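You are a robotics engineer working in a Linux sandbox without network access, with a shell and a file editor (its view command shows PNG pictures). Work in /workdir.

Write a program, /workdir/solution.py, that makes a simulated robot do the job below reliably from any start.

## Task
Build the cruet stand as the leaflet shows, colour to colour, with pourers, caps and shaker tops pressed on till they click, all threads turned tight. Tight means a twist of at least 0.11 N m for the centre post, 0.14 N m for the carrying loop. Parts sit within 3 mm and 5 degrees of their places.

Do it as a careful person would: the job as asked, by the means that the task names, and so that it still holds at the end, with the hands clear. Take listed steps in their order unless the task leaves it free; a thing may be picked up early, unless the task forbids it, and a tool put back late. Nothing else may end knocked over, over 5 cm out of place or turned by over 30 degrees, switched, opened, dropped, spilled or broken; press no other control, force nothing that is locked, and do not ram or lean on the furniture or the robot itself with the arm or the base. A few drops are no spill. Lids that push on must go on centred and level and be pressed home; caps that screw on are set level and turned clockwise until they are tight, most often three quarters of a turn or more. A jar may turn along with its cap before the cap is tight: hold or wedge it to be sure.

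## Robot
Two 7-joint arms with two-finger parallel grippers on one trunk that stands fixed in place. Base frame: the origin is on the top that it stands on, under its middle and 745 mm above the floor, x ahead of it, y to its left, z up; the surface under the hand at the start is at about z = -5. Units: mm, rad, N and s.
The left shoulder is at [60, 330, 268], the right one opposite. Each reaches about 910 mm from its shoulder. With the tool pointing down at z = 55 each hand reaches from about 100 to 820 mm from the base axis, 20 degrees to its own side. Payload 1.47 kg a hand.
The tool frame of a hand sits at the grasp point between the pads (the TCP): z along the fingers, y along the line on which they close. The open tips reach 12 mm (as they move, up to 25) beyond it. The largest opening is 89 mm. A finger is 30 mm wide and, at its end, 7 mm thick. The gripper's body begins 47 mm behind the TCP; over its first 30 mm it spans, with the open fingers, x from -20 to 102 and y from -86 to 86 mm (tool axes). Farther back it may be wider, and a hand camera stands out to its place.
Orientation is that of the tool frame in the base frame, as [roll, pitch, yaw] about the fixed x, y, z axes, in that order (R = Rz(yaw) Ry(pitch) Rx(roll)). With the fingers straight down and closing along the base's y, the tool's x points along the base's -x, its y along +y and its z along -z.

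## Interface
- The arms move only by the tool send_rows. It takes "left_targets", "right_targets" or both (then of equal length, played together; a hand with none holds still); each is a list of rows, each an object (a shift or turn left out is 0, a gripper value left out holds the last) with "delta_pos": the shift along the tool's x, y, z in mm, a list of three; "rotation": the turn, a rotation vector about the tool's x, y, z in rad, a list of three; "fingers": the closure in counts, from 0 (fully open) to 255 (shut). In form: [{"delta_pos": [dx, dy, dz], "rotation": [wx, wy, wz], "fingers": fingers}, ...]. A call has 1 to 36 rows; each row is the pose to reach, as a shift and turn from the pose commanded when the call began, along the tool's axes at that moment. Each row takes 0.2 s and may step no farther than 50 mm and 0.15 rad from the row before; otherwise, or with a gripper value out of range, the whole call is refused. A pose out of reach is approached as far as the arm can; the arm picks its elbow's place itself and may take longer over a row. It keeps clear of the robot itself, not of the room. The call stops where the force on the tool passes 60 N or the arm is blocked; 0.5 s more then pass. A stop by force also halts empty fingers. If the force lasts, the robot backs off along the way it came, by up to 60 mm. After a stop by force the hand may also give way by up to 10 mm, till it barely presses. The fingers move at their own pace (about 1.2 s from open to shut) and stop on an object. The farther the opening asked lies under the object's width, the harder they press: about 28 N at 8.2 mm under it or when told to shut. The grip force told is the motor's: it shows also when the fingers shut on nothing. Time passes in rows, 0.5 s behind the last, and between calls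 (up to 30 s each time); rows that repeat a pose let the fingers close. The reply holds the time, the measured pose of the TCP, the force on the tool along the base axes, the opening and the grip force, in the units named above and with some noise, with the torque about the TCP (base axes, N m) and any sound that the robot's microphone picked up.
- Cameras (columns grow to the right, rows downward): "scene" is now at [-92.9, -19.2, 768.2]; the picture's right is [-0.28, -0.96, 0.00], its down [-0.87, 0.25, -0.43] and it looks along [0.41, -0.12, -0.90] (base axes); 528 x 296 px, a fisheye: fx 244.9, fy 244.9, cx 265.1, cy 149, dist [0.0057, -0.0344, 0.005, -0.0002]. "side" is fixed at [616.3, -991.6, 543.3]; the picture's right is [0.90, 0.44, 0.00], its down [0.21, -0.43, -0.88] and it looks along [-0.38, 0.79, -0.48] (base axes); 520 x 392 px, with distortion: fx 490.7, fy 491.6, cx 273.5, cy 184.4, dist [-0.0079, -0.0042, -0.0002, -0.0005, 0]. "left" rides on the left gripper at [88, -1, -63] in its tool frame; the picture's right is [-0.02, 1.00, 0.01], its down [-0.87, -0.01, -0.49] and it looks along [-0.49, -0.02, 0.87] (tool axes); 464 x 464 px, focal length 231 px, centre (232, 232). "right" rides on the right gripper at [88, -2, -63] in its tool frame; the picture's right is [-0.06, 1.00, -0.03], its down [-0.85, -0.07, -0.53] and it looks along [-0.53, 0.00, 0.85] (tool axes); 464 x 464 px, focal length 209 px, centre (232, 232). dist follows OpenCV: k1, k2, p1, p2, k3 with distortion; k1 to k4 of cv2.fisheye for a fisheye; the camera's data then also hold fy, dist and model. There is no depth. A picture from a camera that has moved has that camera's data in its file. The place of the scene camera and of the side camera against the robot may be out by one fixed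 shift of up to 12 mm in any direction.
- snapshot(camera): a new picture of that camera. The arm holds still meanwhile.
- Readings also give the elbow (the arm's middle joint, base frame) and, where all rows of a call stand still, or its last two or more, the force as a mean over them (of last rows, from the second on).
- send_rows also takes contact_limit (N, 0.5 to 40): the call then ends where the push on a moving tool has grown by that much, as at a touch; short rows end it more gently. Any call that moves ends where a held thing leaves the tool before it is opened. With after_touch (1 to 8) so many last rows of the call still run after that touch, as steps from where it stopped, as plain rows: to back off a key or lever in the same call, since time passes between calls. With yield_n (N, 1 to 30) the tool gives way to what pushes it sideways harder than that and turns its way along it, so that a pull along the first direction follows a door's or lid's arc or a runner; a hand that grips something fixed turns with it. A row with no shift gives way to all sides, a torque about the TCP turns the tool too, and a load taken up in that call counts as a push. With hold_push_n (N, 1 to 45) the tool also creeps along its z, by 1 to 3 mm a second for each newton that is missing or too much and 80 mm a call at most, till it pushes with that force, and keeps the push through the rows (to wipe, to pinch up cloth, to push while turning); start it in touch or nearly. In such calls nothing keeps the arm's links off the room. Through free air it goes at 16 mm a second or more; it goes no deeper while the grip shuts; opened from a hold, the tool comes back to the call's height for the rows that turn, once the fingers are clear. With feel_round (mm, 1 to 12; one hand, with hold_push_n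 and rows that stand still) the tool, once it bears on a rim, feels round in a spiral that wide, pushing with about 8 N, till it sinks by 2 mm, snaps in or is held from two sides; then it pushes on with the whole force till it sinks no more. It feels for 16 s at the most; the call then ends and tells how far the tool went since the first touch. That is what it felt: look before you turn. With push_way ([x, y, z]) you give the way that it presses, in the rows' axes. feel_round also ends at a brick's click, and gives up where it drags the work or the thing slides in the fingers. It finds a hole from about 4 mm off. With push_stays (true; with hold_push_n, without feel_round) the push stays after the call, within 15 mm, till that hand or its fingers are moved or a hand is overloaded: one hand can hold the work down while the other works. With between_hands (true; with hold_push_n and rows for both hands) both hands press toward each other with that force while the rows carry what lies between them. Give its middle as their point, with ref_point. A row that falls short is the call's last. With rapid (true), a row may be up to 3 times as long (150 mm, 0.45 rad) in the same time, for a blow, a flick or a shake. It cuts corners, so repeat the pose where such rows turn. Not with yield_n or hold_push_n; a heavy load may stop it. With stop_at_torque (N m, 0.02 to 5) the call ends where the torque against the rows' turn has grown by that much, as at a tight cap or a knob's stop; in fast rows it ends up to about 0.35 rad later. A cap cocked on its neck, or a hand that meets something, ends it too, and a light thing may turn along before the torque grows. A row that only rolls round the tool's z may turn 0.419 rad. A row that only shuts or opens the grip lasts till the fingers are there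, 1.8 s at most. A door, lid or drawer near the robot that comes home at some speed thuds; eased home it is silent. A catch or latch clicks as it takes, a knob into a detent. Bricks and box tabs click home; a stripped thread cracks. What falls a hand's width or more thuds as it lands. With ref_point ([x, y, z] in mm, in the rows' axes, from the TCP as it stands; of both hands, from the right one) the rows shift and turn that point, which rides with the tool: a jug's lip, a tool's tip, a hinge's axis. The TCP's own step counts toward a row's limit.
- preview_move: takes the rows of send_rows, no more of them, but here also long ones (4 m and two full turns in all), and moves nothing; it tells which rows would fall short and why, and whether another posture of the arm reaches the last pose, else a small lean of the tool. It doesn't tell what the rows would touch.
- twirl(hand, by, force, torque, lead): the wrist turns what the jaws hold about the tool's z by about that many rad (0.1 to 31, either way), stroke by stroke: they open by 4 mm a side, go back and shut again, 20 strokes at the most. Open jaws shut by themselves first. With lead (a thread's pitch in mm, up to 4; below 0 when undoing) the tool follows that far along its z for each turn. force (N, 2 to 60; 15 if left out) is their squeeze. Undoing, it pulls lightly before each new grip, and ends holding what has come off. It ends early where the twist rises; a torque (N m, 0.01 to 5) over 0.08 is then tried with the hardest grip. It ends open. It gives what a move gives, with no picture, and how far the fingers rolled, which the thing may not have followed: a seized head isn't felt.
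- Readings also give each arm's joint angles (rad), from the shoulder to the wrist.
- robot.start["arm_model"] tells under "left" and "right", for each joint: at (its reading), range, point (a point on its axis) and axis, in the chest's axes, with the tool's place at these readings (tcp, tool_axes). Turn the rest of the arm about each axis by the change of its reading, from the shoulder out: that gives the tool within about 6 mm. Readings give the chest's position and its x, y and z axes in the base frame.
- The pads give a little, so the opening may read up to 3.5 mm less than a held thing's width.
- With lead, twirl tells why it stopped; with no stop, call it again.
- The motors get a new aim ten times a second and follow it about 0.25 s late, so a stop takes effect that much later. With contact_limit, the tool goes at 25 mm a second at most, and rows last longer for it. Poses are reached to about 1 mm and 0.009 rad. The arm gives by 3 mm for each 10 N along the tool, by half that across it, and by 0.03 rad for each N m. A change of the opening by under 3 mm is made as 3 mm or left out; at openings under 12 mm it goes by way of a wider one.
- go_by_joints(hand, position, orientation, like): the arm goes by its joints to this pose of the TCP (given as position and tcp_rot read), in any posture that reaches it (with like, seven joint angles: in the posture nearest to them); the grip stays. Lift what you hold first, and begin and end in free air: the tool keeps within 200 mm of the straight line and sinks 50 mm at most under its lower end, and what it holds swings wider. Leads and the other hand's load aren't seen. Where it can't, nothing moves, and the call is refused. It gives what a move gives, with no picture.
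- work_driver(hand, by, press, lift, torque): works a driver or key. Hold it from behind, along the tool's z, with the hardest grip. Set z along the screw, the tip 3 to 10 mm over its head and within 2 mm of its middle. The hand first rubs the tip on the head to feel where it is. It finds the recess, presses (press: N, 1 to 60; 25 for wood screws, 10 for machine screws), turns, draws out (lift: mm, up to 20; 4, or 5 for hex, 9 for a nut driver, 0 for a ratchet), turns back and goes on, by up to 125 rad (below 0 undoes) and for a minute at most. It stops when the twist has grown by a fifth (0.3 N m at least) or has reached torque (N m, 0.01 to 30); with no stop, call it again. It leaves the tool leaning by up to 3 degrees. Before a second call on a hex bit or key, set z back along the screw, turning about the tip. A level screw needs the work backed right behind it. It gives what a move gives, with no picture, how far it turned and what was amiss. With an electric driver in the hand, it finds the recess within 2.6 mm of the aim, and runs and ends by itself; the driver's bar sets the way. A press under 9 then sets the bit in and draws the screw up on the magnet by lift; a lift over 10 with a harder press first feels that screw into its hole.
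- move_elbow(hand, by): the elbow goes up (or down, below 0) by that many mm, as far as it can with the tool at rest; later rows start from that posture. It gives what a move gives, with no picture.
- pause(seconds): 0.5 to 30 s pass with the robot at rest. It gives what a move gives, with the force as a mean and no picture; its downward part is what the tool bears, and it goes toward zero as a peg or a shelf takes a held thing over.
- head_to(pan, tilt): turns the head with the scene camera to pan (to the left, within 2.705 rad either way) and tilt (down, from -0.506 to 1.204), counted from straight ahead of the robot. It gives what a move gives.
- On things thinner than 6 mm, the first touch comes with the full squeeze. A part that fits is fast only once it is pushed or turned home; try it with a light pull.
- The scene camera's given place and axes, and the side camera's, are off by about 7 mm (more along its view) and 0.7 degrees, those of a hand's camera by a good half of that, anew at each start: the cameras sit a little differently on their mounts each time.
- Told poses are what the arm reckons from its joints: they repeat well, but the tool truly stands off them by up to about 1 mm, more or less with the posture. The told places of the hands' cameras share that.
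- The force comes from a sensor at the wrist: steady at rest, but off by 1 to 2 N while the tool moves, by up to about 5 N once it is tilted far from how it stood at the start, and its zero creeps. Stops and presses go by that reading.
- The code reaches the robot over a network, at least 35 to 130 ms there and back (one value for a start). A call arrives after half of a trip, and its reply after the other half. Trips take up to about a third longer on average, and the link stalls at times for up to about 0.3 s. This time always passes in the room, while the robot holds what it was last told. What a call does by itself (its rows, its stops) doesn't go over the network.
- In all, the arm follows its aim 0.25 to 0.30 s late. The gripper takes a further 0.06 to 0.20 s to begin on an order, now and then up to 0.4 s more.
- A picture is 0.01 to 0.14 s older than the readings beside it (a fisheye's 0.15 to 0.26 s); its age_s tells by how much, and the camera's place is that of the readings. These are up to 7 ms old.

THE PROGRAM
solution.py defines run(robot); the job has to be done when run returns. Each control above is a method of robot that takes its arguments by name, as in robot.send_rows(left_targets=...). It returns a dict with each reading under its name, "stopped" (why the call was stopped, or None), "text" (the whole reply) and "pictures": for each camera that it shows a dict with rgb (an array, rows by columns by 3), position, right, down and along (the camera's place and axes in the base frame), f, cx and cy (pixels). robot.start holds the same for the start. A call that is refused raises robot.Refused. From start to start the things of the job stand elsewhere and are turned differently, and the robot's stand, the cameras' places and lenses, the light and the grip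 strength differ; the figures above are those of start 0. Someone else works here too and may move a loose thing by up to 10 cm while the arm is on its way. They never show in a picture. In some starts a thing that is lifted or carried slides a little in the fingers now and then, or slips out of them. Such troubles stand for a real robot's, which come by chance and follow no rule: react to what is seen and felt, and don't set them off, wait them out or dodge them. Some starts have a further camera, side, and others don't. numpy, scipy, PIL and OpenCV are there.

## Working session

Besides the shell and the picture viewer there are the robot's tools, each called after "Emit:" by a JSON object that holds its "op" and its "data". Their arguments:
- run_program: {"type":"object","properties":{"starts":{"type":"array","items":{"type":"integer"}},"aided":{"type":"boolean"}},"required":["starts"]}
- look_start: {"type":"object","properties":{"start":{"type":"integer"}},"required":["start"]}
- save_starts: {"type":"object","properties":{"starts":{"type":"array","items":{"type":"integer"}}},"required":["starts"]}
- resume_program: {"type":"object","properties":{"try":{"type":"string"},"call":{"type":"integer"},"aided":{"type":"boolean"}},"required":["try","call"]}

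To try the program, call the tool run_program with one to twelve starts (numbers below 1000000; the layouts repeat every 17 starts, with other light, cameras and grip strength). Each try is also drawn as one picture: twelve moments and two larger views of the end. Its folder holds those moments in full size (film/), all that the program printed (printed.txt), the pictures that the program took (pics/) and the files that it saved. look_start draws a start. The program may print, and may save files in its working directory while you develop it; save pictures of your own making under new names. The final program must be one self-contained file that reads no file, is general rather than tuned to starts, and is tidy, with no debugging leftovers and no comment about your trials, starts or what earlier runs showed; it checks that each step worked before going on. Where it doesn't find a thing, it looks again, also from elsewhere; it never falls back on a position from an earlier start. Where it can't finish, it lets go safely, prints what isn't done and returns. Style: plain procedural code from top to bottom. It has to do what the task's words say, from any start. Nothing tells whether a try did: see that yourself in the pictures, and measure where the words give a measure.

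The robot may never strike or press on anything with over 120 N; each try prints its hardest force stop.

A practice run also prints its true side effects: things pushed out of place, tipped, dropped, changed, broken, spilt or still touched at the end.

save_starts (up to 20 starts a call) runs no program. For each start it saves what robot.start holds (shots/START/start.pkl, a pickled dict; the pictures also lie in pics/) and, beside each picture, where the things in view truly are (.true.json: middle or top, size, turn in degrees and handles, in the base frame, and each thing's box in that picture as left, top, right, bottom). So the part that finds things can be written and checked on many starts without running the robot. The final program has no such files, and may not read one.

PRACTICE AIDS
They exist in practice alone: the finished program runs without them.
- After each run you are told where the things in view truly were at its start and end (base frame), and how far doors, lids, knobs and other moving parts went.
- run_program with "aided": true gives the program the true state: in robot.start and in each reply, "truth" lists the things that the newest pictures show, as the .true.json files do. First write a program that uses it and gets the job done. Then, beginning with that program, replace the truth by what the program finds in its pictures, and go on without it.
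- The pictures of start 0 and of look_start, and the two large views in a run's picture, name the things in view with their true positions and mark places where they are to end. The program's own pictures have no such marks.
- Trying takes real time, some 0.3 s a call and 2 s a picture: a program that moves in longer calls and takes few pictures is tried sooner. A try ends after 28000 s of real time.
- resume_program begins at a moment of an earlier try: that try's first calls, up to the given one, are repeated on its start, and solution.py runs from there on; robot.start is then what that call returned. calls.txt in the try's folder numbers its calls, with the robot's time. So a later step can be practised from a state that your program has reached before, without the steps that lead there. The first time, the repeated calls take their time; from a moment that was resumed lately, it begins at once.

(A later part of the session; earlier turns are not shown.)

```bash
cd /workdir/dev; cat p7_grip.py
```

```text
# ---------------------------------------------------------------- planning a grip

# For each kind: the height at which it is taken, its width there, how far the tips go past that point,
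# and the tool's leans against its axis (degrees; below 0 the camera's side is lowered) with their costs.
SMALL_LEANS = {0: 0, -20: 0, -35: 0.5, -45: 0, -60: 0.7, -75: 2.5, 60: 2, 75: 2.5, 90: 4}
BOTTLE_LEANS = {-20: 0, -30: 0.3, -45: 1, -60: 3, 45: 2, 60: 3, 75: 4, 85: 5}
GRIPS = dict(post=(106, 12, 20, {0: 0, -45: 5, -60: 5, -75: 5, 75: 6}), plate=(2, 29.2, 6.5, {0: 0, -10: 3}),
             sleeve=(72, 23, 14, {0: 0, -20: 0.7, 20: 0.7, -45: 3, -60: 4, -75: 5, 75: 6}),
             loop=(10, 26, 3.5, {-45: 0.3, -52: 0, -60: 0, -68: 1.5, -76: 4}),
             cruet=(64, 39.4, 13, BOTTLE_LEANS), shaker=(57, 40, 12, BOTTLE_LEANS),
             pourer=(17, 24.6, 8, SMALL_LEANS), cap=(16, 19, 7, SMALL_LEANS), top=(7, 42.6, 6, {-15: 0, -20: 0.5, -27: 2, -45: 6}))
RING_GRIP = (34.5, 41, 9, {0: 0, -20: 1})


def grip_for(name):
    """A part that lies is taken less deep. A loop that stands is taken by its ring, as the ground leaves no room beside its hub."""
    height, width, depth, leans = GRIPS[kind_of(name)]
    if W['parts'][name]['R'][2, 2] < 0.7:
        return height, width, min(depth, 0.4 * width), leans
    return RING_GRIP if name == 'loop' else GRIPS[kind_of(name)]


def way_back(kind):
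    """How far the tool has to stand back from its grip to be clear of the part."""
    height, _, depth, _ = GRIPS[kind]
    return 35 if kind == 'loop' else max(35, KINDS[kind]['height'] - height + depth + 14)


def path_gaps(p, R, width, blocks):
    """The least free space of the fingers and of the rest of the hand on paths (paths x places) of the tool."""
    gap = tool_gaps(p.reshape(-1, 3), np.repeat(R, p.shape[1], 0), hand_balls(width), blocks).reshape(*p.shape[:2], -1).min(1)
    return gap[:, :FINGER_BALLS].min(1), gap[:, FINGER_BALLS:].min(1)


def gap_cost(fingers, body):
    return np.where((fingers > 0.5) & (body > 3), 0.4 * np.maximum(6 - fingers, 0) + 0.2 * np.maximum(15 - body, 0), np.inf)


def reach_cost(hand, p, R, cost, most, coming_from):
    """Adds the arm's cost to those of the cheapest paths; gives the postures at their starts, too."""
    q, total = np.zeros((len(p), 7)), np.full(len(p), np.inf)
    some = np.argsort(cost)[:min(most, np.isfinite(cost).sum())]
    if len(some):
        q[some], total[some] = find_postures(hand, p[some], np.repeat(R[some, None], p.shape[1], 1), obstacles(), coming_from)
    return q, total + cost


def ways_to_take(name, skew, any_way):
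    """Grips that are free to take a part as it rests: paths of the tool (approach, grip, lifted), axes, openings, costs.

    skew turns the grips about the upright; a quarter turn takes a lying part by its ends. With any_way,
    a lying part may also be taken such that it can't be stood up."""
    kind, part, info = kind_of(name), W['parts'][name], KINDS[kind_of(name)]
    height, width, depth, leans = grip_for(name)
    frame, by_corners = part['R'], kind in SMALL or kind in ('post', 'sleeve') and part['R'][2, 2] < 0.7
    rows = [(part['p'], tool_axes(0), np.inf, 0)]
    if 'period' not in info:
        frame = turn(UP, bearing(frame[:, 2])) @ turn([0, 1, 0], np.arccos(np.clip(frame[2, 2], -1, 1)))
    if skew:
        height, width = info['height'] / 2, np.cos(skew) * width + abs(np.sin(skew)) * (info['height'] if abs(skew) > 1 else 25)
    if frame[2, 2] < -0.7:
        # What stands on its head is taken such that it can be laid on its side.
        height, leans, by_corners = 6.5, {-122: 0, -126: 0, 144: 0, 148: 0}, kind == 'top'
    elif any_way and frame[2, 2] < 0.7:
        leans = {**leans, -100: 4, 100: 4, -113: 4.5, -125: 5, 125: 5, -135: 5.5}
    for lean, cost in leans.items():
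        for spin in np.arange(0, 6.28, info.get('period', np.pi / 12)):
            R = turn(UP, skew) @ frame @ tool_axes(spin, np.radians(lean))
            # The plate is taken through two neighbouring rings; upright, the hand has the hub on its camera's side.
            point = height * UP + (52 if lean else -52) * (kind == 'plate') * heading(spin)
            # Pads that lie across a cap have to end above its rim, or they would land on the pourer.
            point += 6.5 * UP * (kind == 'cap' and 55 < abs(lean) < 95 and not skew)
            # A part that lies low is held by the pads' lower corners, and the loop's hub so that they miss its ring.
            aside = 11.5 * np.sign(lean) if kind == 'loop' and abs(lean) > 30 else 14 * R[2, 0] * R[2, 2] * by_corners
            on_pad = [aside, 0, tip_reach(width) - depth]
            if R[2, 2] < -0.45 and abs(R[2, 1]) < 0.55:
                rows.append((part['p'] + frame @ point - R @ on_pad, R, cost + 6 * abs(R[2, 1]), lean))
                if abs(lean) > 90 and height > 50:
                    # A long part that is only to be moved may be taken near its foot, too.
                    rows.append((rows[-1][0] - 36 * frame[:, 2], R, rows[-1][2] + 1, lean))
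    at, R, cost, lean = (np.array(column * 2) for column in zip(*rows))
    play = np.repeat([12.0, 7.0], len(rows))
    p = at[:, None] + np.stack([-way_back(kind) * R[:, :, 2], -12 * R[:, :, 2], 0 * at, 0 * at + 40 * UP], 1)
    for half in (play == 12, play == 7):
        low = half.copy()
        for _ in range(9):
            low[low] = np.minimum(*(path_gaps(p[low, 2:3], R[low], width + extra, ground_blocks())[0] for extra in (0, play[half][0]))) < 1.5
            if not low.any():
                break
            p[low] += UP
        short = (p[half, 2, 2] - at[half, 2]) * -R[half, 2, 2] / max(depth, 6)
        fingers, body = path_gaps(p[half], R[half], width + play[half][0], standing_blocks([name, 'cloth']))
        body = np.minimum(body, path_gaps(p[half], R[half], width + play[half][0], obstacles([name]))[1])
        cost[half] += gap_cost(fingers, body) + np.where(low[half] | (short > 0.65), np.inf, 6 * short ** 2)
    for tried_p, tried_R in W['tried']:
        cost += 5 * (np.linalg.norm(at - tried_p, axis=1) < 20) * np.exp(4 * ((R * tried_R).sum((1, 2)) - 3))
    return p, R, width + play, cost + 1.5 * (play == 7), lean


def grip_on(name, p, R):
    """How a part sits in the hand once the fingers shut on it in a pose: the pads square it and centre it."""
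    kind, part = kind_of(name), W['parts'][name]
    axis = R.T @ part['R'][:, 2]
    by_ends = abs(axis[1]) > 0.8
    height, width = (KINDS[kind]['height'] / 2, KINDS[kind]['height']) if by_ends else grip_for(name)[:2]
    axes = Rot.from_rotvec(np.cross(axis, unit(axis * ([0, 1, 0] if by_ends else [1, 0, 1])))).as_matrix() @ R.T @ part['R']
    return dict(name=name, p=((part['p'] - p) @ R + height * axis) * [1, 0, 1] - height * axes[:, 2], R=axes, width=width)


def ways_to_put(hand, grip, goals, rise, coming_from):
    """For goals (p, R) of a gripped part: the postures rise above them, and the costs."""
    R = np.array([goal_R @ grip['R'].T for _, goal_R in goals])
    at = np.array([goal_p for goal_p, _ in goals]) - R @ grip['p']
    p = np.stack([at + rise * UP, at + rise / 2 * UP, at, at - way_back(kind_of(grip['name'])) * R[:, :, 2]], 1)
    fingers, body = path_gaps(p, R, grip['width'] + 8, obstacles([grip['name']]))
    drop = np.array([goal_p[2] - goals[0][0][2] for goal_p, _ in goals])
    return reach_cost(hand, p, R, gap_cost(fingers, body) + 0.45 * drop, 24, coming_from)


def plan_grip(name, first, goals, rise, any_way=False):
    """The cheapest way to take a part such that the same hand, best the one given first, can set it to one of the goals."""
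    best = dict(hand=first, cost=np.inf)
    for skew in np.array([0, 1, -1, 4, -4, 2, -2, 3, -3]) * np.pi / 8 if any_way and kind_of(name) in ('pourer', 'cap') else (0,):
        if best['cost'] < 7:
            break
        p, R, width, cost, lean = ways_to_take(name, skew, any_way)
        for hand in (first, other_hand(first)):
            q, total = reach_cost(hand, p, R, cost + 1.0 * (hand != first) + 2 * (skew != 0) + 2 * (abs(skew) > 0.5), 48, joints(hand))
            for k in sorted((np.argmin(np.where(lean == value, total, np.inf)) for value in set(lean[np.isfinite(total)])), key=total.item):
                if total[k] < best['cost']:
                    whole = total[k] + ways_to_put(hand, grip_on(name, p[k, 2], R[k]), goals, rise, q[k])[1].min()
                    if whole < best['cost']:
                        best = dict(hand=hand, path=p[k], R=R[k], q=q[k], width=width[k], skew=skew, cost=whole)
                        best['note'] = (hand, int(lean[k]), round(float(skew), 1), round(float(cost[k]), 1), round(float(total[k]), 1), round(float(whole), 1))  # DEV
    log('grip', name, best.get('note'), best.get('q'))  # DEV
    return best


def spare_goals(name, rest=0, count=1, most=np.inf):
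    """Sets of poses, one for each free spot of the board, in which a part rests and can be taken to its seat for less than most."""
    info, part, found = KINDS[kind_of(name)], W['parts'][name], []
    tilt, height = info['rests'][rest]
    places = on_board(grid([50, 0, BOARD_TOP + height], 130, 400, 25)).reshape(-1, 3)
    room = np.min([block_distance(b, places) + (60 if b['half'][2] < 14 and b['radius'] < 30 else 0)
                   for b in standing_blocks([name]) + ground_blocks()[2:]], axis=0)
    worth = np.minimum(room, 125) - 0.06 * np.linalg.norm(places - [400, 0, 0], axis=1)
    for _ in range(3):
        place = places[worth.argmax()]
        worth[np.linalg.norm(places - place, axis=1) < 90] = -np.inf
        for yaw in bearing(W['arm'][nearer_hand(place)]['point'][0] - place) + np.array([0, 0.9, -0.9, 1.8, -1.8]):
            if sum(cost < 5 for cost, _ in found) < count:
                R = turn(UP, yaw) @ turn([0, 1, 0], tilt)
                W['parts'][name] = dict(p=place - info['middle'] * R[:, 2], R=R)
                found.append((plan_to_seat(name, nearer_hand(place))['cost'], W['parts'][name]))
    W['parts'][name] = part
    drops, period = (1, 4, 7, 11) if kind_of(name) in SMALL else (1,), info.get('period', np.pi / 12)
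    return [[goal for drop in drops for goal in upright_goals(pose['p'] + drop * UP, period, pose['R'])]
            for cost, pose in sorted(found, key=lambda f: f[0])[:count] if cost < most]


def upright_goals(p, period=np.pi / 12, R=np.eye(3)):
    return [(p, R @ turn(UP, yaw)) for yaw in np.arange(0, 6.28, period)]


def seat_goals(name):
    return upright_goals(seat_of(name), np.pi / 3 if name == 'plate' else np.pi / 12, W['base'][1])


def plan_to_seat(name, hand):
    return plan_grip(name, hand, seat_goals(name), SEATS[kind_of(name)][1])


# ---------------------------------------------------------------- measuring and taking

def fit_part(name, p, R, views, loose=False):
    """Refines a part's pose: (merit, p, R). Unless loose, one that rests on a flat foot or a straight side keeps its tilt."""
    kind = kind_of(name)
    tilt = 0.2 if loose or kind in ('plate', 'pourer', 'loop') else 0.002
    grey = 0.3 if kind in SMALL and colour_of(name) != 'black' else 1.0
    p, R, _ = fit(KINDS[kind]['shape'], p, R, views, [8, 8, 0.6 + 20 * tilt, tilt, tilt, 0.3], grey)
    return merit(name, p, R, views), p, R


def locate(name, middle, views):
    """A part's pose near a point: (merit, p, R). If it doesn't plainly rest on the ground, it may on an edge or on another thing."""
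    places = grid(middle, 14, 14, 1.5).reshape(-1, 3)
    best = fit_part(name, *search(name, places, views, 1)[0][1:], views)
    if best[0] < 0.48:
        _, p, R = max((search(name, places, views, 1, lift)[0] for lift in (-8, -4, 0, 4, 8, 14)), key=lambda f: f[0])
        other = fit_part(name, p, R, views, True)
        best = other if other[0] > best[0] + 0.06 else best
    return best


def hole_shows(p, R, views):
    """Over 0 if a cap's hole is at its lower end: an open end is shaded unevenly, a closed one evenly."""
    disc, shifts = (grid([0, 0, 0], half, half, step).reshape(-1, 3) for half, step in ((5.5, 0.5), (1.5, 1.5)))
    disc, total = disc[np.linalg.norm(disc, axis=1) < 5.5], 0
    for view in views:
        for end, sign in ((p, 1), (p + KINDS['cap']['height'] * R[:, 2], -1)):
            facing = -sign * R[:, 2] @ unit(camera(view)[0] - end)
            if facing > 0.25:
                grey = sample(cv2.GaussianBlur(view['rgb'].mean(2), (0, 0), 1), project(view, (disc[:, None] + shifts) @ R.T + end))
                uneven = (grey - (disc + UP) @ np.linalg.lstsq(disc + UP, grey, rcond=None)[0]).std(0) / (grey.mean(0) + 10)
                total += sign * facing ** 2 * np.log(uneven.min() / 0.04 + 0.01)
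                log('   end', sign, facing, 100 * uneven.min())  # DEV
    return total


def off_cloth(name):
    """For each cloth that may hang over a part, the level direction in which the part lies open."""
    middle = middle_of(name)
    slopes = [block_distance(b, middle + np.eye(3)) - block_distance(b, middle) for b in W['cloths'] if block_distance(b, middle) < 70]
    return [unit(slope * [1, 1, 0]) for slope in slopes if kind_of(name) in SMALL]


def measure(hand, name):
    """Looks at a part from close by and corrects its pose. False if it isn't where it was."""
    kind, middle, axis = kind_of(name), middle_of(name), W['parts'][name]['R'][:, 2]
    distance = dict(plate=230, post=230, cruet=180, shaker=170, sleeve=160).get(kind, 150)
    sides = [axis, -axis] if kind == 'cap' and abs(axis[2]) < 0.7 else []
    sides += [turn(UP, yaw) @ side for side in off_cloth(name) for yaw in (-0.9, 0, 0.9)]
    views = [look(hand, middle, 105, lambda way, R: 25 * (1 - way @ unit(side + 0.6 * UP)), [name]) for side in sides]
    views = [view for view in views if view]
    views = look_round(hand, middle, distance, 2 + (kind in ('post', 'loop', 'cap')) - len(views), [name], views=views)
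    if not views:
        return False
    score, p, R = locate(name, middle, views)
    if kind == 'cap' and hole_shows(p, R, views) < 0:
        score, p, R = fit_part(name, p + KINDS[kind]['height'] * R[:, 2], R * [1, -1, -1], views)
    log('measured', name, 0.0, score, 0.0, p, R[:, 2], p + KINDS[kind]['middle'] * R[:, 2] - middle, [v['n'] for v in views])  # DEV
    if score < 0.33:
        return False
    W['parts'][name] = dict(p=p, R=R)
    return True


def find_again(name):
    """Looks for a part that isn't where it was: round that place, under a cloth's rim, then all over the table from several sides."""
    last, tried = ground(middle_of(name) if name in W['parts'] else W['base'][0]), []
    rounds = [(last, 3, 0.4, 0.22)] + [(ground(b['middle']), 5, 1.0, 0.2) for b in W['cloths'] if kind_of(name) in SMALL]
    for spot, count, slant, least in rounds + [(None, 0, 0.0, 0.22), (None, 0, 0.6, 0.17), (None, 0, -0.6, 0.14)]:
        W['parts'].pop(name, None)
        W['unseen'] = [block(last, [0, 0, KINDS[kind_of(name)]['height']], 900)]
        views = look_round(nearer_hand(spot), spot, 240, count, ['cloth'], slant) if count else scan_table(slant)
        W['unseen'] = []
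        places = free_places(grid(spot, 150, 150, 3) if count else table_places())
        for score, p, R in search(name, places, without(views, standing_blocks()), 6)[:3] if views else ():
            log('again', name, slant, score, p)  # DEV
            W['parts'][name] = dict(p=p, R=R)
            if score > (0.37 if any(np.linalg.norm(middle_of(name) - place) < 15 for place in tried) else least):
                tried.append(middle_of(name))
                if measure(nearer_hand(p), name):
                    return True
    W['parts'].pop(name, None)
    return False


def holds(hand):
    return abs(opening(hand) + 1 - W['held'][hand]['width']) < 4.5


def grasp(name, plan):
    """Shuts the fingers on a part as planned. False if it has gone, or if the grip fails."""
    hand, part, (above, _, at, _) = plan['hand'], W['parts'][name], plan['path']
    set_opening(hand, plan['width'])
    W['tried'].append((at, plan['R']))
    if not (park(other_hand(hand)) and travel(hand, plan['q'])):
        return False
    score = match(kind_of(name), grid(middle_of(name), 4, 4, 1).reshape(-1, 3), part['R'], [snap(hand)]).max()
    log('grip', name, plan['note'])  # DEV
    log('still there', name, score)  # DEV
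    if score < 0.22 and not off_cloth(name):
        return False
    # The plate's rings are so thin that the tips go down till they touch what it rests on.
    deeper = max(at[2] - tip_reach(plan['width']) - part['p'][2] + 4, 0) if name == 'plate' else 0
    if feel_to(hand, at - deeper * UP, plan['R'], 5) < 3 + deeper:
        set_opening(hand, 0)
        W['held'][hand] = grip_on(name, *tool_pose(hand))
        if plan['skew'] and 15 < opening(hand) < plan['width'] - 2:
            W['held'][hand]['width'] = opening(hand) + 1
        if holds(hand):
            return True
        del W['held'][hand]
    log('NOTE grip failed', opening(hand), np.linalg.norm(tool_pose(hand)[0] - at))  # DEV
    set_opening(hand, plan['width'] + 4)
    slide(hand, above + max(tool_pose(hand)[0][2] - at[2], 0) * UP, step=20)
    return False


def take(name, plan):
    """Picks a part up as planned. False unless it is then in the hand."""
    hand = plan['hand']
    if not grasp(name, plan):
        return False
    slide(hand, plan['path'][3], step=20)
    if not holds(hand):
        del W['held'][hand]
        draw_off(hand, plan['width'] + 6, way_back(kind_of(name)))
    return hand in W['held']


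def check_grip(hand):
    """Looks whether the held part sits in the fingers as it was taken. A little slide downward is allowed for."""
    grip, view, (p, R) = W['held'][hand], snap(hand), tool_pose(hand)
    kind, taken = kind_of(grip['name']), grip.setdefault('taken', grip['p'])
    middle = taken + KINDS[kind]['middle'] * grip['R'][:, 2]
    # How far off the part is hardly shows, so that is left free.
    down, ray = unit(-R[2] * [1, 0, 1]), unit(middle - CAMERA_AT)
    shifts = grid([4, 0, 0], 8, 8, 0.5).reshape(-1, 3)[:, :2]
    views = [dict(view, place=(view['place'] - p) @ R, axes=R.T @ view['axes'])]
    scores = match(kind, middle + shifts @ [down, ray], grip['R'], views)
    best = max(scores.max(), match(kind, middle + grid([0, 0, 0], 2.5, 2.5, 0.5).reshape(-1, 3)[:, [0, 2, 1]], grip['R'], views).max())
    slid = shifts[np.argmax(scores - 0.002 * (shifts ** 2).sum(1)), 0]
    log('in hand', grip['name'], slid, best)  # DEV
    grip['p'] = taken + slid * down * (slid > 2 and abs(down @ ray) < 0.92)
    return best > 0.23


def held_pose(hand):
    p, R = tool_pose(hand)
    return p + R @ W['held'][hand]['p'], R @ W['held'][hand]['R']


def bring(hand, goals, rise):
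    """Carries the held part to rise above the best of the goals. Gives that goal, or None."""
    q, cost = ways_to_put(hand, W['held'][hand], goals, rise, joints(hand))
    for k in np.argsort(cost)[:4]:
        if np.isfinite(cost[k]) and holds(hand) and travel(hand, q[k]) and holds(hand):
            return goals[k]
    return None


def tool_for(hand, p, R):
    """The tool's pose that puts the held part in a pose."""
    axes = R @ W['held'][hand]['R'].T
    return p - axes @ W['held'][hand]['p'], axes


def draw_off(hand, width, way):
    """Opens the fingers, lifts them off whatever they rest on, and draws them back."""
    set_opening(hand, width)
    p, R = W['aim'][hand]
    slide(hand, p + 3 * UP)
    slide(hand, p + 3 * UP - way * R[:, 2], step=20)


def let_go(hand):
    p, R = held_pose(hand)
    grip = W['held'].pop(hand)
    kind = kind_of(grip['name'])
    W['parts'][grip['name']] = dict(p=p, R=R)
    draw_off(hand, grip['width'] + (14 if kind == 'cap' else 8), way_back(kind))


def put_down(hand, goals, rise=30):
    """Sets the held part down at the best of the goals, or else under the hand. One that has slipped out is noted as lost."""
    goal = bring(hand, goals, rise) if goals and holds(hand) else None
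    if holds(hand):
        p, R = tool_for(hand, *goal) if goal else (ground(tool_pose(hand)[0]), tool_pose(hand)[1])
        feel_to(hand, p - UP, R, 4, 3.0)
        let_go(hand)
    else:
        p, R = held_pose(hand)
        W['parts'][W['held'].pop(hand)['name']] = dict(p=ground(p), R=np.eye(3), lost=True)
```

```bash
cd /workdir/dev; cat p8_job.py p9_run.py
```

```text
# ---------------------------------------------------------------- the stand

# For each kind: the height of its seat over the wells' rims; and, over that seat, the height to which it is
# carried, the one at which it meets a rim if it is off centre, and the most at which it rests once it is in.
SEATS = dict(post=(-4.6, 30, 12, 8), plate=(30.2, 124, 108, 9), sleeve=(41.2, 114, 97, 9), loop=(130.3, 26, 8.5, 7.5),
             cruet=(-4.6, 115, 38, 2.5), shaker=(-4.6, 115, 38, 2.5), pourer=(87.4, 28, 14, 9), cap=(107.4, 34, 19, 14), top=(66.5, 45, 7, 5.5))


def carrier_of(name):
    """The bottle on which a small part belongs."""
    return colour_of(name) + (' shaker' if kind_of(name) == 'top' else ' cruet')


def seat_of(name):
    kind, (p, R) = kind_of(name), W['base']
    height = p[2] + SEATS[kind][0]
    if kind in SMALL and carrier_of(name) in W['mounted']:
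        bottle = W['parts'][carrier_of(name)]
        p = bottle['p'] + KINDS[kind_of(carrier_of(name))]['height'] * bottle['R'][:, 2]
    elif kind in BOTTLES + SMALL:
        p = p + R @ WELLS[colour_of(name)]
    return np.r_[p[:2], height]


def refit(name, p, R, views, reach, twist=0.0):
    """Finds an upright thing again near a pose, at the same height: (merit, p, R)."""
    kind = kind_of(name)
    axes = [turn(UP, yaw) @ R for yaw in np.arange(-twist, twist + 0.01, 0.04)]
    _, p, R = best_poses(name, grid(p + KINDS[kind]['middle'] * R[:, 2], reach, reach, 1.5).reshape(-1, 3), axes, views, 1)[0]
    p, R, _ = fit(KINDS[kind]['shape'], p, R, views, [3, 3, 0.3, 1e-4, 1e-4, 0.1], 0.1 if name == 'base' else 1.0)
    return merit(name, p, R, views), p, R


def move_stand(before, after):
    """Lets the base and all that it bears follow one of its parts from one pose to another."""
    R = after[1] @ before[1].T
    shift = after[0] - R @ before[0]
    W['base'] = (R @ W['base'][0] + shift, R @ W['base'][1])
    for name in W['mounted']:
        W['parts'][name] = dict(p=R @ W['parts'][name]['p'] + shift, R=R @ W['parts'][name]['R'])


def find_stand(views):
    """Corrects the stand's pose, and the plate's turn on it."""
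    views = without(views, [b for name in W['mounted'] if name != 'plate' for b in part_blocks(name)])
    laden = any(kind_of(name) in BOTTLES for name in W['mounted'])
    if views and not laden:
        score, p, R = refit('base', *W['base'], views, 9, 0.4)
        if score < 0.4:
            _, rough_p, rough_R = find_base(views)
            score, p, R = max((score, p, R), refit('base', np.r_[rough_p[:2], p[2]], rough_R, views, 9, 0.2), key=lambda f: f[0])
        log('base', score, p - W['base'][0], np.degrees(bearing(R[:, 0])))  # DEV
        if score > 0.25:
            move_stand(W['base'], (np.r_[p[:2], W['base'][0][2]], R))
    if 'plate' in W['mounted']:
        plate = W['parts']['plate']
        score, p, R = refit('plate', plate['p'], plate['R'], views, 6, 0.12 if laden else 0.52)
        if score < 0.3:
            score, p, R = max((score, p, R), refit('plate', plate['p'], plate['R'], views, 24, 0.4), key=lambda f: f[0])
        log('plate', score, p - W['base'][0], np.degrees(bearing(R[:, 0])))  # DEV
        if score > 0.25 and not laden:
            W['parts']['plate'] = dict(p=p, R=R)
        # Between the bottles little of the plate shows, so only a plain shift of it counts.
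        elif score > 0.25 and max(np.hypot(*(p - plate['p'] + (R - plate['R']) @ at)[:2]) for at in WELLS.values()) > 2.5:
            move_stand((plate['p'], plate['R']), (np.r_[p[:2], plate['p'][2]], R))


def stack_of(name):
    """The mounted parts of a part's colour, from the bottle up."""
    return [other for other in W['mounted'] if colour_of(other) == colour_of(name) and kind_of(other) in BOTTLES + SMALL]


def leaning(bottle, height, lean):
    """The point at a height over the wells' rims on the axis of a bottle that leans in its ring."""
    pivot = np.r_[seat_of(bottle)[:2], W['base'][0][2] + 22]
    return pivot + (height - 22) * lean[:, 2] + 14 * np.hypot(*lean[:2, 2]) * UP


def lean_of(bottle, views):
    """The turn by which a bottle, with what it bears, leans in its ring; None unless the views plainly show one."""
    names = stack_of(bottle)
    leans = [np.eye(3)] + [turn(heading(way), tilt) for tilt in (0.12, 0.18, 0.24, 0.3, 0.36) for way in np.arange(0, 6.28, 0.065 / tilt)]
    shifts, scores = grid([0, 0, 0], 3, 3, 1.5).reshape(-1, 3), []
    for lean in leans:
        middles = [leaning(bottle, SEATS[kind_of(name)][0] + KINDS[kind_of(name)]['middle'], lean) for name in names]
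        scores.append(np.mean([match(kind_of(name), middle + shifts, lean, views) for name, middle in zip(names, middles)], 0).max())
    log('lean', bottle, scores[0], max(scores[1:]), leans[1 + np.argmax(scores[1:])][:, 2])  # DEV
    return leans[np.argmax(scores)] if max(scores) > max(scores[0] + 0.07, 0.24) else None


def set_upright(hand, bottle, lean):
    """Takes a leaning bottle by its topmost part and turns it back."""
    upright = {name: W['parts'][name] for name in stack_of(bottle)}
    W['parts'].update({name: dict(p=leaning(bottle, SEATS[kind_of(name)][0], lean), R=lean) for name in upright})
    head = stack_of(bottle)[-1]
    goal = leaning(bottle, SEATS[kind_of(head)][0] + 1.5, np.eye(3))
    plan = plan_grip(head, hand, upright_goals(goal), 10)
    if np.isfinite(plan['cost']) and grasp(head, plan):
        hand = plan['hand']
        feel_to(hand, *tool_for(hand, goal, lean.T @ held_pose(hand)[1]), 6, 3.0)
        let_go(hand)
    W['parts'].update(upright)


def look_at_stand(hand, name):
    """Two views of a part's seat. They correct the stand's pose, and a bottle that leans there is set upright."""
    kind, stack = kind_of(name), stack_of(name)
    for tries_left in (2, 1, 0):
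        target = np.r_[seat_of(name)[:2], W['base'][0][2] + min(SEATS[kind][0] + KINDS[kind]['middle'], 90)]
        in_line = [other for other in W['mounted'] if np.linalg.norm((seat_of(other) - target)[:2]) < 10]
        views = look_round(hand, target, 170 if kind in SMALL else 200, 2, in_line)
        find_stand(views)
        lean = lean_of(stack[0], views) if stack and tries_left else None
        if lean is None:
            return views
        set_upright(hand, stack[0], lean)


def inspect(hand, name):
    """Tells whether a mounted part sits in its place. One that doesn't, at a second look either, no longer counts as mounted."""
    kind = kind_of(name)
    for eye in (hand, other_hand(hand)):
        views = look_at_stand(eye, name)
        _, p, R = refit(name, seat_of(name), turn(UP, bearing(W['parts'][name]['R'][:, 0])), views, 4.5, 1.6 * (name == 'loop'))
        p, R, _ = fit(KINDS[kind]['shape'], p, R, views, [3, 3, 3, 0.004, 0.004, 0.2])
        score, off = outline_merit(kind, p, R, views), p - seat_of(name)
        log('INSPECT', name, score, off, np.degrees(np.arccos(R[2, 2])), [v['n'] for v in views])  # DEV
        if score > 0.25 and np.hypot(*off[:2]) < 6.5 and abs(off[2]) < (7 if name in TWISTS else 3.6):
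            W['parts'].update({other: dict(p=np.r_[p[:2], W['parts'][other]['p'][2]], R=np.eye(3)) for other in stack_of(name)})
            W['parts'][name] = dict(p=p, R=R)
            return True
    W['mounted'].remove(name)
    W['done'] = [other for other in W['done'] if other != name]
    return False


# ---------------------------------------------------------------- setting, pressing and turning

# Where a part is tried in turn, in steps from its seat along the pads and across them.
POKES = [(0, 0), (-1, 0), (1, 0), (0, 1), (0, -1), (-2, 0), (2, 0), (-1, -1), (1, 1), (-1, 1), (1, -1),
         (0, 2), (0, -2), (-3, 0), (3, 0)]


def ring_offset(name):
    """How far the plate's ring stands off the well of a bottle."""
    plate, seat = W['parts']['plate'], seat_of(name)
    return min(((plate['p'] + plate['R'] @ at - seat) * [1, 1, 0] for at in WELLS.values()), key=np.linalg.norm)


def set_in(hand, p, R):
    """Lowers the held part onto its seat; where it meets a rim, it tries again a little to the side."""
    name = W['held'][hand]['name']
    _, rise, entry, rest = SEATS[kind_of(name)]
    at, axes = tool_for(hand, p, R)
    across = unit(axes[:, 1] * [1, 1, 0])
    lead_in, pokes = (ring_offset(name), POKES[:5] + POKES[:1]) if kind_of(name) in BOTTLES else (np.zeros(3), POKES)
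    if name == 'loop':
        # It sinks onto its stud by so little that the stud's top is felt first, beside the hole.
        beside = at - 7 * unit(axes[:, 2] * [1, 1, 0] + 0.01 * np.cross(across, UP))
        slide(hand, beside + (entry + 8) * UP, axes, step=12)
        rest, pokes = min(feel_to(hand, beside - 6 * UP, axes, 4, 3.0) - 6.55, entry + 5), POKES[:5] + POKES
        log('NOTE stud', round(rest + 0.55, 1))  # DEV
        slide(hand, beside + (max(rest, entry) + 6) * UP, axes, step=12)
    heights = []
    for x, y in pokes:
        aim = at + 2.2 * (x * np.cross(across, UP) + y * across)
        slide(hand, np.r_[(aim + lead_in)[:2], W['aim'][hand][0][2]], axes)
        if np.linalg.norm(lead_in) > 1 and feel_to(hand, aim + lead_in + 22 * UP, axes, 4, 4.0) < 2:
            feel_to(hand, aim + 12 * UP, axes, 4, 3.0)
        height = feel_to(hand, aim - 6 * UP, axes, 4, 3.0) - 6
        log('poke', x, y, height, lead_in)  # DEV
        if not holds(hand) or -5 < height < rest:
            return holds(hand)
        if not -5 < height < entry + 10:
            break
        heights.append(height)
        if len(heights) == 5 and name == 'loop':
            rest = max(rest, np.median(heights) - 1.2)
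        # A bottle that rests a little high wherever it is tried has slid in the fingers.
        if len(heights) == 5 and kind_of(name) in BOTTLES:
            rest = 9
        slide(hand, np.r_[W['aim'][hand][0][:2], at[2] + max(height, entry) + 5], axes, step=12)
    slide(hand, np.r_[W['aim'][hand][0][:2], at[2] + max(height + 5, rise)], axes, step=12)
    return False


def reach_for(hands, name, at, R, cost, width):
    """Brings an empty hand to 35 mm before the best of some tool poses at a part. Gives the hand and that pose."""
    p = np.stack([at - 35 * R[:, :, 2], at], 1)
    cost = cost + gap_cost(*path_gaps(p, R, width, obstacles([name])))
    cost[path_gaps(p, R, width, part_blocks(name))[1] < 3] = np.inf
    for hand in hands:
        q, total = reach_cost(hand, p, R, cost, 48, joints(hand))
        for k in np.argsort(total)[:min(3, np.isfinite(total).sum())]:
            set_opening(hand, width)
            if park(other_hand(hand)) and travel(hand, q[k]):
                return hand, at[k], R[k]
    return None, None, None


# For each small part: the height at which the finger tips press it, and their opening as they come down.
PRESSES = dict(pourer=(20, 13), cap=(23, 0), top=(13, 0))


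def push_home(hand, most, lowest):
    """Pushes down, harder and harder and giving way to the side, till a click is heard or the tool gets too low; then eases off."""
    idle = force(hand)
    for _ in range(24):
        push = force(hand) - idle
        if W['clicked'] or push[2] > most or tool_pose(hand)[0][2] < lowest:
            break
        if slide(hand, W['aim'][hand][0] + np.clip(0.25 * push, -1.5, 1.5) * [1, 1, 0] - 2 * UP, step=4)['stopped']:
            break
    slide(hand, tool_pose(hand)[0], step=6)


def press_on(hand, name):
    """Presses a part home. Where the grip can't give enough force, the finger tips press on its middle."""
    if hand in W['held']:
        push_home(hand, 46, (tool_pose(hand)[0] + seat_of(name) - held_pose(hand)[0])[2] - 2.5)
        let_go(hand)
    if W['clicked']:
        return True
    height, width = PRESSES[kind_of(name)]
    tilts = np.repeat([0, -0.12, -0.25], 24)
    R = np.array([tool_axes(k * np.pi / 12, tilt) for k, tilt in enumerate(tilts)])
    at = seat_of(name) + height * UP - tip_reach(width) * R[:, :, 2] - 10 * (tilts < 0)[:, None] * R[:, :, 0]
    hand, at, R = reach_for((hand, other_hand(hand)), name, at, R, -12 * tilts, width)
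    if not hand:
        return False
    if 0.5 < feel_to(hand, at - 5 * UP, R, 4, 3.0) < 20:
        log('press touch', tool_pose(hand)[0] - at)  # DEV
        set_opening(hand, 0)
        push_home(hand, 50, at[2] - 5)
    set_opening(hand, 1.7 * width)
    slide(hand, W['aim'][hand][0] + 55 * UP, R, step=15)
    return W['clicked']


# For each thread: the twist that counts as tight (N m).
TWISTS = dict(post=0.11, loop=0.14)


def twist(hand, angle, step, push, **options):
    """Turns the tool clockwise about the upright, pushing down so that the base doesn't turn along. True if the torque stopped it."""
    down, count = -W['aim'][hand][1][2], max(int(np.ceil(angle / step)), 1)
    rows = [dict(rotation=(down * angle * (k + 1) / count).tolist()) for k in range(count)]
    reply = W['robot'].send_rows(**{hand + '_targets': rows}, hold_push_n=push, push_way=down.tolist(), **options)
    return 'torque' in (take_reply(hand, reply, None)['stopped'] or '')


def run_down(hand, name, width):
    """Spins a thread down from above, with a new grip after each half turn, till it binds."""
    q, (p, R) = joints(hand), tool_pose(hand)
    clockwise = np.sign(forward(hand, q)[3][0, 6] @ -UP)
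    for _ in range(dict(post=11, loop=18)[name]):
        set_opening(hand, width)
        roll = (clockwise * q[6] + bearing(R[:, 0]) - bearing(tool_pose(hand)[1][:, 0]) + 2.8) % np.pi - 2.8
        axes = tool_axes(bearing(R[:, 0]) + clockwise * q[6] - roll)
        if not swing_to(hand, inverse(hand, p, axes, np.r_[q[:6], clockwise * roll], 5)[0][0]):
            break
        set_opening(hand, 0)
        if opening(hand) < 2:
            break
        gripped_at = tool_pose(hand)[0]
        if twist(hand, min(2.6 - roll, np.pi), 0.16, 6, stop_at_torque=0.06):
            return True
        # A hand that is off the thread's axis is drawn toward that axis as it turns.
        p = p + np.clip((tool_pose(hand)[0] - gripped_at) / 2, -1.5, 1.5) * [1, 1, 0]
    return False


def tighten(hand, name, ahead):
    """Grips a part whose axis lies ahead of the TCP, and turns it on in small steps till it is well tight or the pads slip."""
    def felt():
        return W['reply'][hand + '_wrist_torque'][2] - ahead / 1000 * np.cross(tool_pose(hand)[1][:, 2], force(hand))[2]

    twists = [felt()]
    set_opening(hand, 0)
    for k in range(14 if opening(hand) > 2 else 0):
        twist(hand, 0.05, 0.025, 12 + k, ref_point=[0, 0, ahead])
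        twists.append(felt())
        log('twist', twists[-1] - twists[0])  # DEV
        if np.mean(twists[-2:]) - twists[0] > TWISTS[name] + 0.08:
            return True
    return sum(felt_twist - twists[0] > TWISTS[name] + 0.04 for felt_twist in twists) > 3


def screw_on(hand, name):
    """Screws the post or the loop down and tight. The post is too thin above to take the last twist, so that is given low down."""
    width, height = dict(post=(30, 108), loop=(53, 47))[name]
    part = W['parts'][name]
    if name == 'post' and hand in W['held'] and tool_pose(hand)[1][2, 2] < -0.999:
        del W['held'][hand]
    else:
        if hand in W['held']:
            let_go(hand)
            W['parts'][name] = part
        yaws = bearing(part['R'][:, 1]) + np.arange(0, 6.28, KINDS[name].get('period', np.pi / 4))
        R = np.array([tool_axes(yaw) for yaw in yaws])
        hand, at, R = reach_for((hand, other_hand(hand)), name, np.tile(part['p'] + height * UP, (len(R), 1)), R, 0 * yaws, width)
        if not hand:
            return False
        if feel_to(hand, at, R, 5) > 4:
            draw_off(hand, width, 70)
            return False
    tight = run_down(hand, name, width)
    set_opening(hand, width)
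    tight = tight and (name == 'post' or tighten(hand, name, 0))
    draw_off(hand, width, 70)
    if tight and name == 'post':
        R = np.array([tool_axes(k * np.pi / 12, tilt) for tilt in (-0.62, -0.7) for k in range(24)])
        hand, at, R = reach_for((hand, other_hand(hand)), name, seat_of(name) + 22 * UP - 16 * R[:, :, 2], R, np.zeros(48), 32)
        if not hand:
            return False
        tight = feel_to(hand, at, R, 5) < 4 and tighten(hand, name, 16)
        draw_off(hand, 32, 40)
    return tight
# ---------------------------------------------------------------- the job

def move_aside(hand, name, most):
    """Moves a part to a free spot. False if there is no grip for that which costs less than most."""
    for rest, count in ((0, 1), (1, 1), (0, 8), (1, 8))[:2 if np.isfinite(most) else 4]:
        for spare in spare_goals(name, rest, count, most):
            plan = plan_grip(name, hand, spare, 30, True)
            if plan['cost'] < most:
                if take(name, plan):
                    put_down(plan['hand'], spare)
                return True
    return False


def pick(name):
    """Measures a part and takes it; gives the hand. If it lies awkwardly, it is only moved, or else a part that hems it in."""
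    known = name in W['parts'] and 'lost' not in W['parts'][name]
    hand = known and plan_to_seat(name, nearer_hand(middle_of(name)))['hand']
    if not (hand and measure(hand, name)):
        if not find_again(name):
            return None
        hand = nearer_hand(middle_of(name))
    plan = plan_to_seat(name, hand)
    if plan['cost'] > 10 and move_aside(hand, name, plan['cost'] - 4):
        return None
    if np.isfinite(plan['cost']):
        return plan['hand'] if take(name, plan) else None
    loose = sorted((np.linalg.norm(middle_of(other) - middle_of(name)), other) for other in W['parts'] if other not in W['mounted'])
    for distance, other in loose[1:4]:
        if distance < 160 and measure(hand, other) and move_aside(hand, other, np.inf):
            break
    return None


def place(hand, name):
    """Sets the held part on its seat and keeps hold of it. If it sits badly in the hand or doesn't go there, it is laid down."""
    if not check_grip(hand):
        put_down(hand, [])
        return False
    goal = bring(hand, seat_goals(name), SEATS[kind_of(name)][1])
    if goal and check_grip(hand) and set_in(hand, *goal):
        p, R = held_pose(hand)
        W['parts'][name] = dict(p=np.r_[seat_of(name)[:2], p[2]], R=R)
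        W['mounted'].append(name)
        W['tried'].clear()
        return True
    if goal:
        slide(hand, W['aim'][hand][0] + 35 * UP, step=15)
    put_down(hand, sum(spare_goals(name, count=3), []) if holds(hand) else [], 60)
    if goal and stack_of(name):
        inspect(hand, stack_of(name)[-1])
    elif goal:
        look_at_stand(hand, name)
    return False


def mount(name):
    """One try at a part: sets it in its place unless it is there, fastens it, and looks at the outcome."""
    kind, hand = kind_of(name), nearer_hand(W['base'][0])
    W['clicked'] = False
    if name not in W['mounted']:
        hand = pick(name)
        if not (hand and place(hand, name)):
            return
    fast = True
    if name in TWISTS:
        fast = screw_on(hand, name)
    elif kind in SMALL:
        fast = press_on(hand, name)
    elif hand in W['held']:
        let_go(hand)
    if inspect(hand, name) and fast:
        W['done'].append(name)


def needed_for(name):
    """The parts that have to be done before a part can go on."""
    if kind_of(name) == 'cap':
        return [colour_of(name) + ' pourer']
    return [carrier_of(name)] if kind_of(name) in SMALL else PARTS[:min(PARTS.index(name), 4)]


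def build():
    """Mounts all that is missing, step by step. A part that fails is tried again after the others of its step."""
    for kinds in (('post',), ('plate',), ('sleeve',), ('loop',), BOTTLES, ('pourer',), ('cap',), ('top',)):
        for name in 2 * [name for name in PARTS if kind_of(name) in kinds]:
            for _ in range(6):
                if name not in W['done'] and all(other in W['done'] for other in needed_for(name)):
                    log('==', name, _)  # DEV
                    mount(name)


def run(robot):
    begin(robot)
    try:
        if survey():
            build()
            log('== review')  # DEV
            for stack in (stack_of(colour) for colour in COLOURS):
                if stack:
                    inspect(nearer_hand(seat_of(stack[-1])), stack[-1])
            build()
    except robot.Refused as refusal:
        print('The robot refused a move:', refusal)
    for hand in list(W['held']):
        put_down(hand, [])
    for hand in HANDS:
        park(hand)
    undone = [name for name in PARTS if name not in W['done']]
    print('Not done: ' + ', '.join(undone) if undone else 'The cruet stand is built.')
```

```bash
cd /workdir/dev; cat ls1; echo; cat ls2; echo; cat off.py; cat ed.py; cat build.sh final.sh; cat devres.py; cat d10.py
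```

```text
#!/usr/bin/env python
# ls1 DIR: one line per attempt
import sys,re,glob
for d in sys.argv[1:]:
    d=glob.glob('/workdir/runs/'+d)[0]; print('#',d.split('/')[-1]); out=''
    for l in open(d+'/log.txt'):
        t=l[1:l.index(' ')].split('.')[0] if l.startswith('[') else ''; b=l[l.find(']')+2:].strip(); b=re.sub(r'\s+',' ',b).replace('[ ','[')
        if b.startswith('=='): print(out); out=t+' '+b[3:]+':'
        elif b.startswith('measured'): out+=' M'+re.search(r' 0\.0 (\S+)',b)[1]
        elif b.startswith('grip'): g=re.search(r'\((.*?)\)',b); last=g and g[1].replace("'",'').replace(', ',',').replace('left','L').replace('right','R')
        elif b.startswith('still'): out+=' <%s> S'%last+b.split()[-1]
        elif b.startswith('in hand'): out+=' H'+'/'.join(b.split()[-2:])
        elif b.startswith('poke'): out+=' p%.0f'%float(b.split()[3])
        elif b.startswith('twist'): out+=' t'+b.split()[1][1:]
        elif b.startswith('INSPECT'): out+=' I'+re.search(r' (-?\d\.\d+ \[.*?\])',b)[1]
        elif b.startswith('again'): out+=' A'
        elif b.startswith('no route'): out+=' NOROUTE'
        elif b.startswith('refused'): out+=' REFUSED'
        elif b.startswith('press touch'): out+=' PRESS'
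        elif b.startswith('NOTE'): out+=' {'+b[5:]+'}'
        elif b.startswith('. '):
            if 'heard' in b: out+=' *'+re.search(r'heard: (\w+)',b)[1]
            if 'out of reach' in b: out+=' REACH'
            m=re.search(r'stopped[^:]*: (.{0,28})',b)
            if m and 'the force on the tool chang' not in m[1]: out+=' STOP('+m[1]+')'
    print(out)

#!/bin/bash
# only the attempts that are not plain
./ls1 "$@" | python -c "
import sys,re
for l in sys.stdin:
    l=l.rstrip()
    l=re.sub(r'STOP\(the torque[^)]*\)','TQ',l)
    plain=re.match(r'^\d+ [a-z ]+ 0: M0\.[4-9]\d? <[^>]*> S0\.[3-9]\d? H\S+ H\S+ (\{stud [5-8]\.\d\} )?(\*snap )?p-?[0-5]( TQ( t\.\d+){1,8})?( PRESS)?( \*snap)? I0\.[4-9]\d? \[[^\]]*\]$',l)
    if l and not plain: print(l[:330])
"

# offline harness: loads the program's parts and replays saved pictures
import pickle, glob, os, sys, time
os.chdir('/workdir/dev')
for _f in ['p1_head.py', 'p2_arm.py'] + sorted(glob.glob('p[3-9]*.py')):
    exec(compile(open(_f).read(), _f, 'exec'))
from truth import truth
np.set_printoptions(suppress=True, linewidth=220, precision=2)
def log(*a): print(*[round(float(x), 2) if isinstance(x, (float, np.floating)) else x for x in a])
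def log_reply(*a): pass
def keep(*a, **k): pass
class Fake:
    def snapshot(self, camera): return {'pictures': {camera: self.pic}}
def boot(s):
    r = Fake(); r.start = pickle.load(open(f'/workdir/shots/{s}/start.pkl', 'rb')); begin(r)
def old_view(f):
    p = pickle.load(open(f, 'rb')); W['robot'].pic = p; rep = dict(W['reply']); W['reply'] = rep
    for h in HANDS:
        if 'q' in p:
            tcp, axes = forward(h, p['q'][h])[:2]
            rep[h + '_joint angles'] = p['q'][h]; rep[h + '_position'] = tcp[0]; rep[h + '_tcp_rot'] = Rot.from_matrix(axes[0]).as_euler('xyz')
    h = p['cam']
    rep[h + '_position'] = p['tcp']; rep[h + '_tcp_rot'] = Rot.from_matrix(p['R']).as_euler('xyz'); rep[h + '_width'] = p.get('width', 88.8)
    return snap(h)
def tile(ims, out, cols):
    ims = list(ims); H = max(i.shape[0] for i in ims); Wd = max(i.shape[1] for i in ims)
    ims = [np.pad(i, ((0, H - i.shape[0]), (0, Wd - i.shape[1]), (0, 0))) for i in ims]
    while len(ims) % cols: ims.append(np.zeros_like(ims[0]))
    cv2.imwrite(out, np.vstack([np.hstack(ims[i:i + cols]) for i in range(0, len(ims), cols)]))
def u8(im, g=1.0): return np.ascontiguousarray(np.clip(im[..., ::-1] * g, 0, 255).astype(np.uint8))
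def overlay(shape, p, R, views, size=240, gain=1.4, margin=1.25):
    ims = []
    for v in views:
        X, T, outer = outline(shape, (camera(v)[0] - p) @ R); px = project(v, X @ R.T + p); c = (px.max(0) + px.min(0)) / 2
        s = size / max(30, np.ptp(px, axis=0).max() * margin)
        M = np.array([[s, 0, size / 2 - c[0] * s], [0, s, size / 2 - c[1] * s]])
        im = cv2.warpAffine(u8(v['rgb'], gain), M, (size, size), flags=cv2.INTER_CUBIC)
        for q, ou in zip(px * s + M[:, 2], outer): cv2.circle(im, tuple(np.round(q * 4).astype(int)), 3, (0, 255, 0) if ou else (255, 0, 255), -1, cv2.LINE_AA, 2)
        ims.append(np.ascontiguousarray(im[::-1, ::-1]))
    return ims
def cal0():
    W['mount']['right']=np.array([-0.84,2.08,1.18,.9,.16,.23])/[1,1,1,200,200,200];W['mount']['left']=np.array([-2.38,2.57,2.52,2.05,-1.01,-1.03])/[1,1,1,200,200,200]
    W['board']=(np.array([285.7,-157.2,19.9]),turn(UP,np.radians(3.5)))
TN={'post':'centre post','plate':'ring plate','sleeve':'wooden sleeve','loop':'carrying loop','black cruet':'soy cruet','blue cruet':'vinegar cruet','red cruet':'chilli cruet','yellow cruet':'sesame cruet','green shaker':'pepper shaker','orange shaker':'spice shaker'}
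def terr(T,name,p,R):
    t=T.get(TN.get(name,name.replace(' cap',' spout cap')))
    return np.nan if t is None else np.linalg.norm((p+KINDS[kind_of(name)]['height']/2*R[:,2]-t['centre'])[:2])
class Run:
    def __init__(self, d):
        self.d = d = d if '/' in d else sorted(glob.glob(f'/workdir/runs/{d}' if '_' in d else f'/workdir/runs/*_start{d}'))[-1]
        self.s = int(d.split('start')[-1].split('_')[0]); self.meta = [None]
        with open(d + '/views.pkl', 'rb') as f:
            while True:
                try: self.meta.append(pickle.load(f))
                except EOFError: break
        pics = sorted(glob.glob(d + '/pics/*_left.png') + glob.glob(d + '/pics/*_right.png'), key=lambda f: int(os.path.basename(f).split('_')[0]))
        self.pics = [None] + pics[-(len(self.meta) - 1):]
        boot(self.s if os.path.exists(f'/workdir/shots/{self.s}/start.pkl') else 0)
    def state(self, n):
        import copy
        W.update(copy.deepcopy(self.meta[n]['state']))
    def view(self, n):
        m = self.meta[n]; keepr = W['reply']; W['reply'] = m['state']['reply']
        W['robot'].pic = dict(m['picture'], rgb=cv2.imread(self.pics[n])[:, :, ::-1]); v = snap(m['hand']); W['reply'] = keepr; v['n'] = n
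        return v
    def views(self, ns): return [self.view(n) for n in ns]
def sub(f, pairs):
    s=open(f).read()
    for a,b in pairs:
        if isinstance(a,tuple):
            i=s.index(a[0]); j=s.index(a[1],i) if a[1] else len(s); s=s[:i]+b+s[j:]
        else:
            assert s.count(a)==1,(f,a,s.count(a)); s=s.replace(a,b)
    open(f,'w').write(s)
#!/bin/bash
# build.sh [last part]: concatenates the parts into ../solution.py
cd /workdir/dev
cat p1_head.py devlog.py p[2-8]_*.py > ../solution.py
printf '\n\n' >> ../solution.py
cat ${1:-p9_run.py} >> ../solution.py
python names.py ../solution.py
#!/bin/bash
# final.sh: the program without its DEV lines -> ../solution.py
cd /workdir/dev
(cat p1_head.py p[2-8]_*.py; printf '\n\n'; cat p9_run.py) | grep -v '# DEV$' | python -c "
import sys,re
sys.stdout.write(re.sub(r'\n{4,}','\n\n\n',sys.stdin.read()))" > ../solution.py
python names.py ../solution.py; python -m py_compile ../solution.py; wc -l ../solution.py; grep -n "log(\|DEV\|note" ../solution.py
def resume(robot, d, n):
    f = open(f'/workdir/runs/{d}/views.pkl', 'rb')
    for i in range(n): m = _pickle.load(f)
    class R0: start = _pickle.load(open('/workdir/shots/0/start.pkl', 'rb'))
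    begin(R0); W.update(m['state']); W['robot'] = robot
    if 'left_position' in robot.start: W['reply'] = robot.start
from off import *
r=Run('031_start122'); r.state(166); name='red cap'; print(W['parts'][name]['p'],middle_of(name))
for skew in np.array([0, 1, -1, 4, -4, 2, -2, 3, -3]) * np.pi / 8:
    p,R,width,cost,lean=ways_to_take(name,skew,True); ok=np.isfinite(cost); s=''
    for k in np.flatnonzero(ok):
        fg=foot_gaps('left',p[k],np.repeat(R[k][None],4,0))
        if abs(R[k][2,1])<0.1 and width[k]==width.min(): s+='\n    lean %d cost %.1f z%s foot %s at %s'%(lean[k],cost[k],R[k][:,2],fg.round(),p[k,2].round())
    print(round(skew,1),ok.sum(),s)
```

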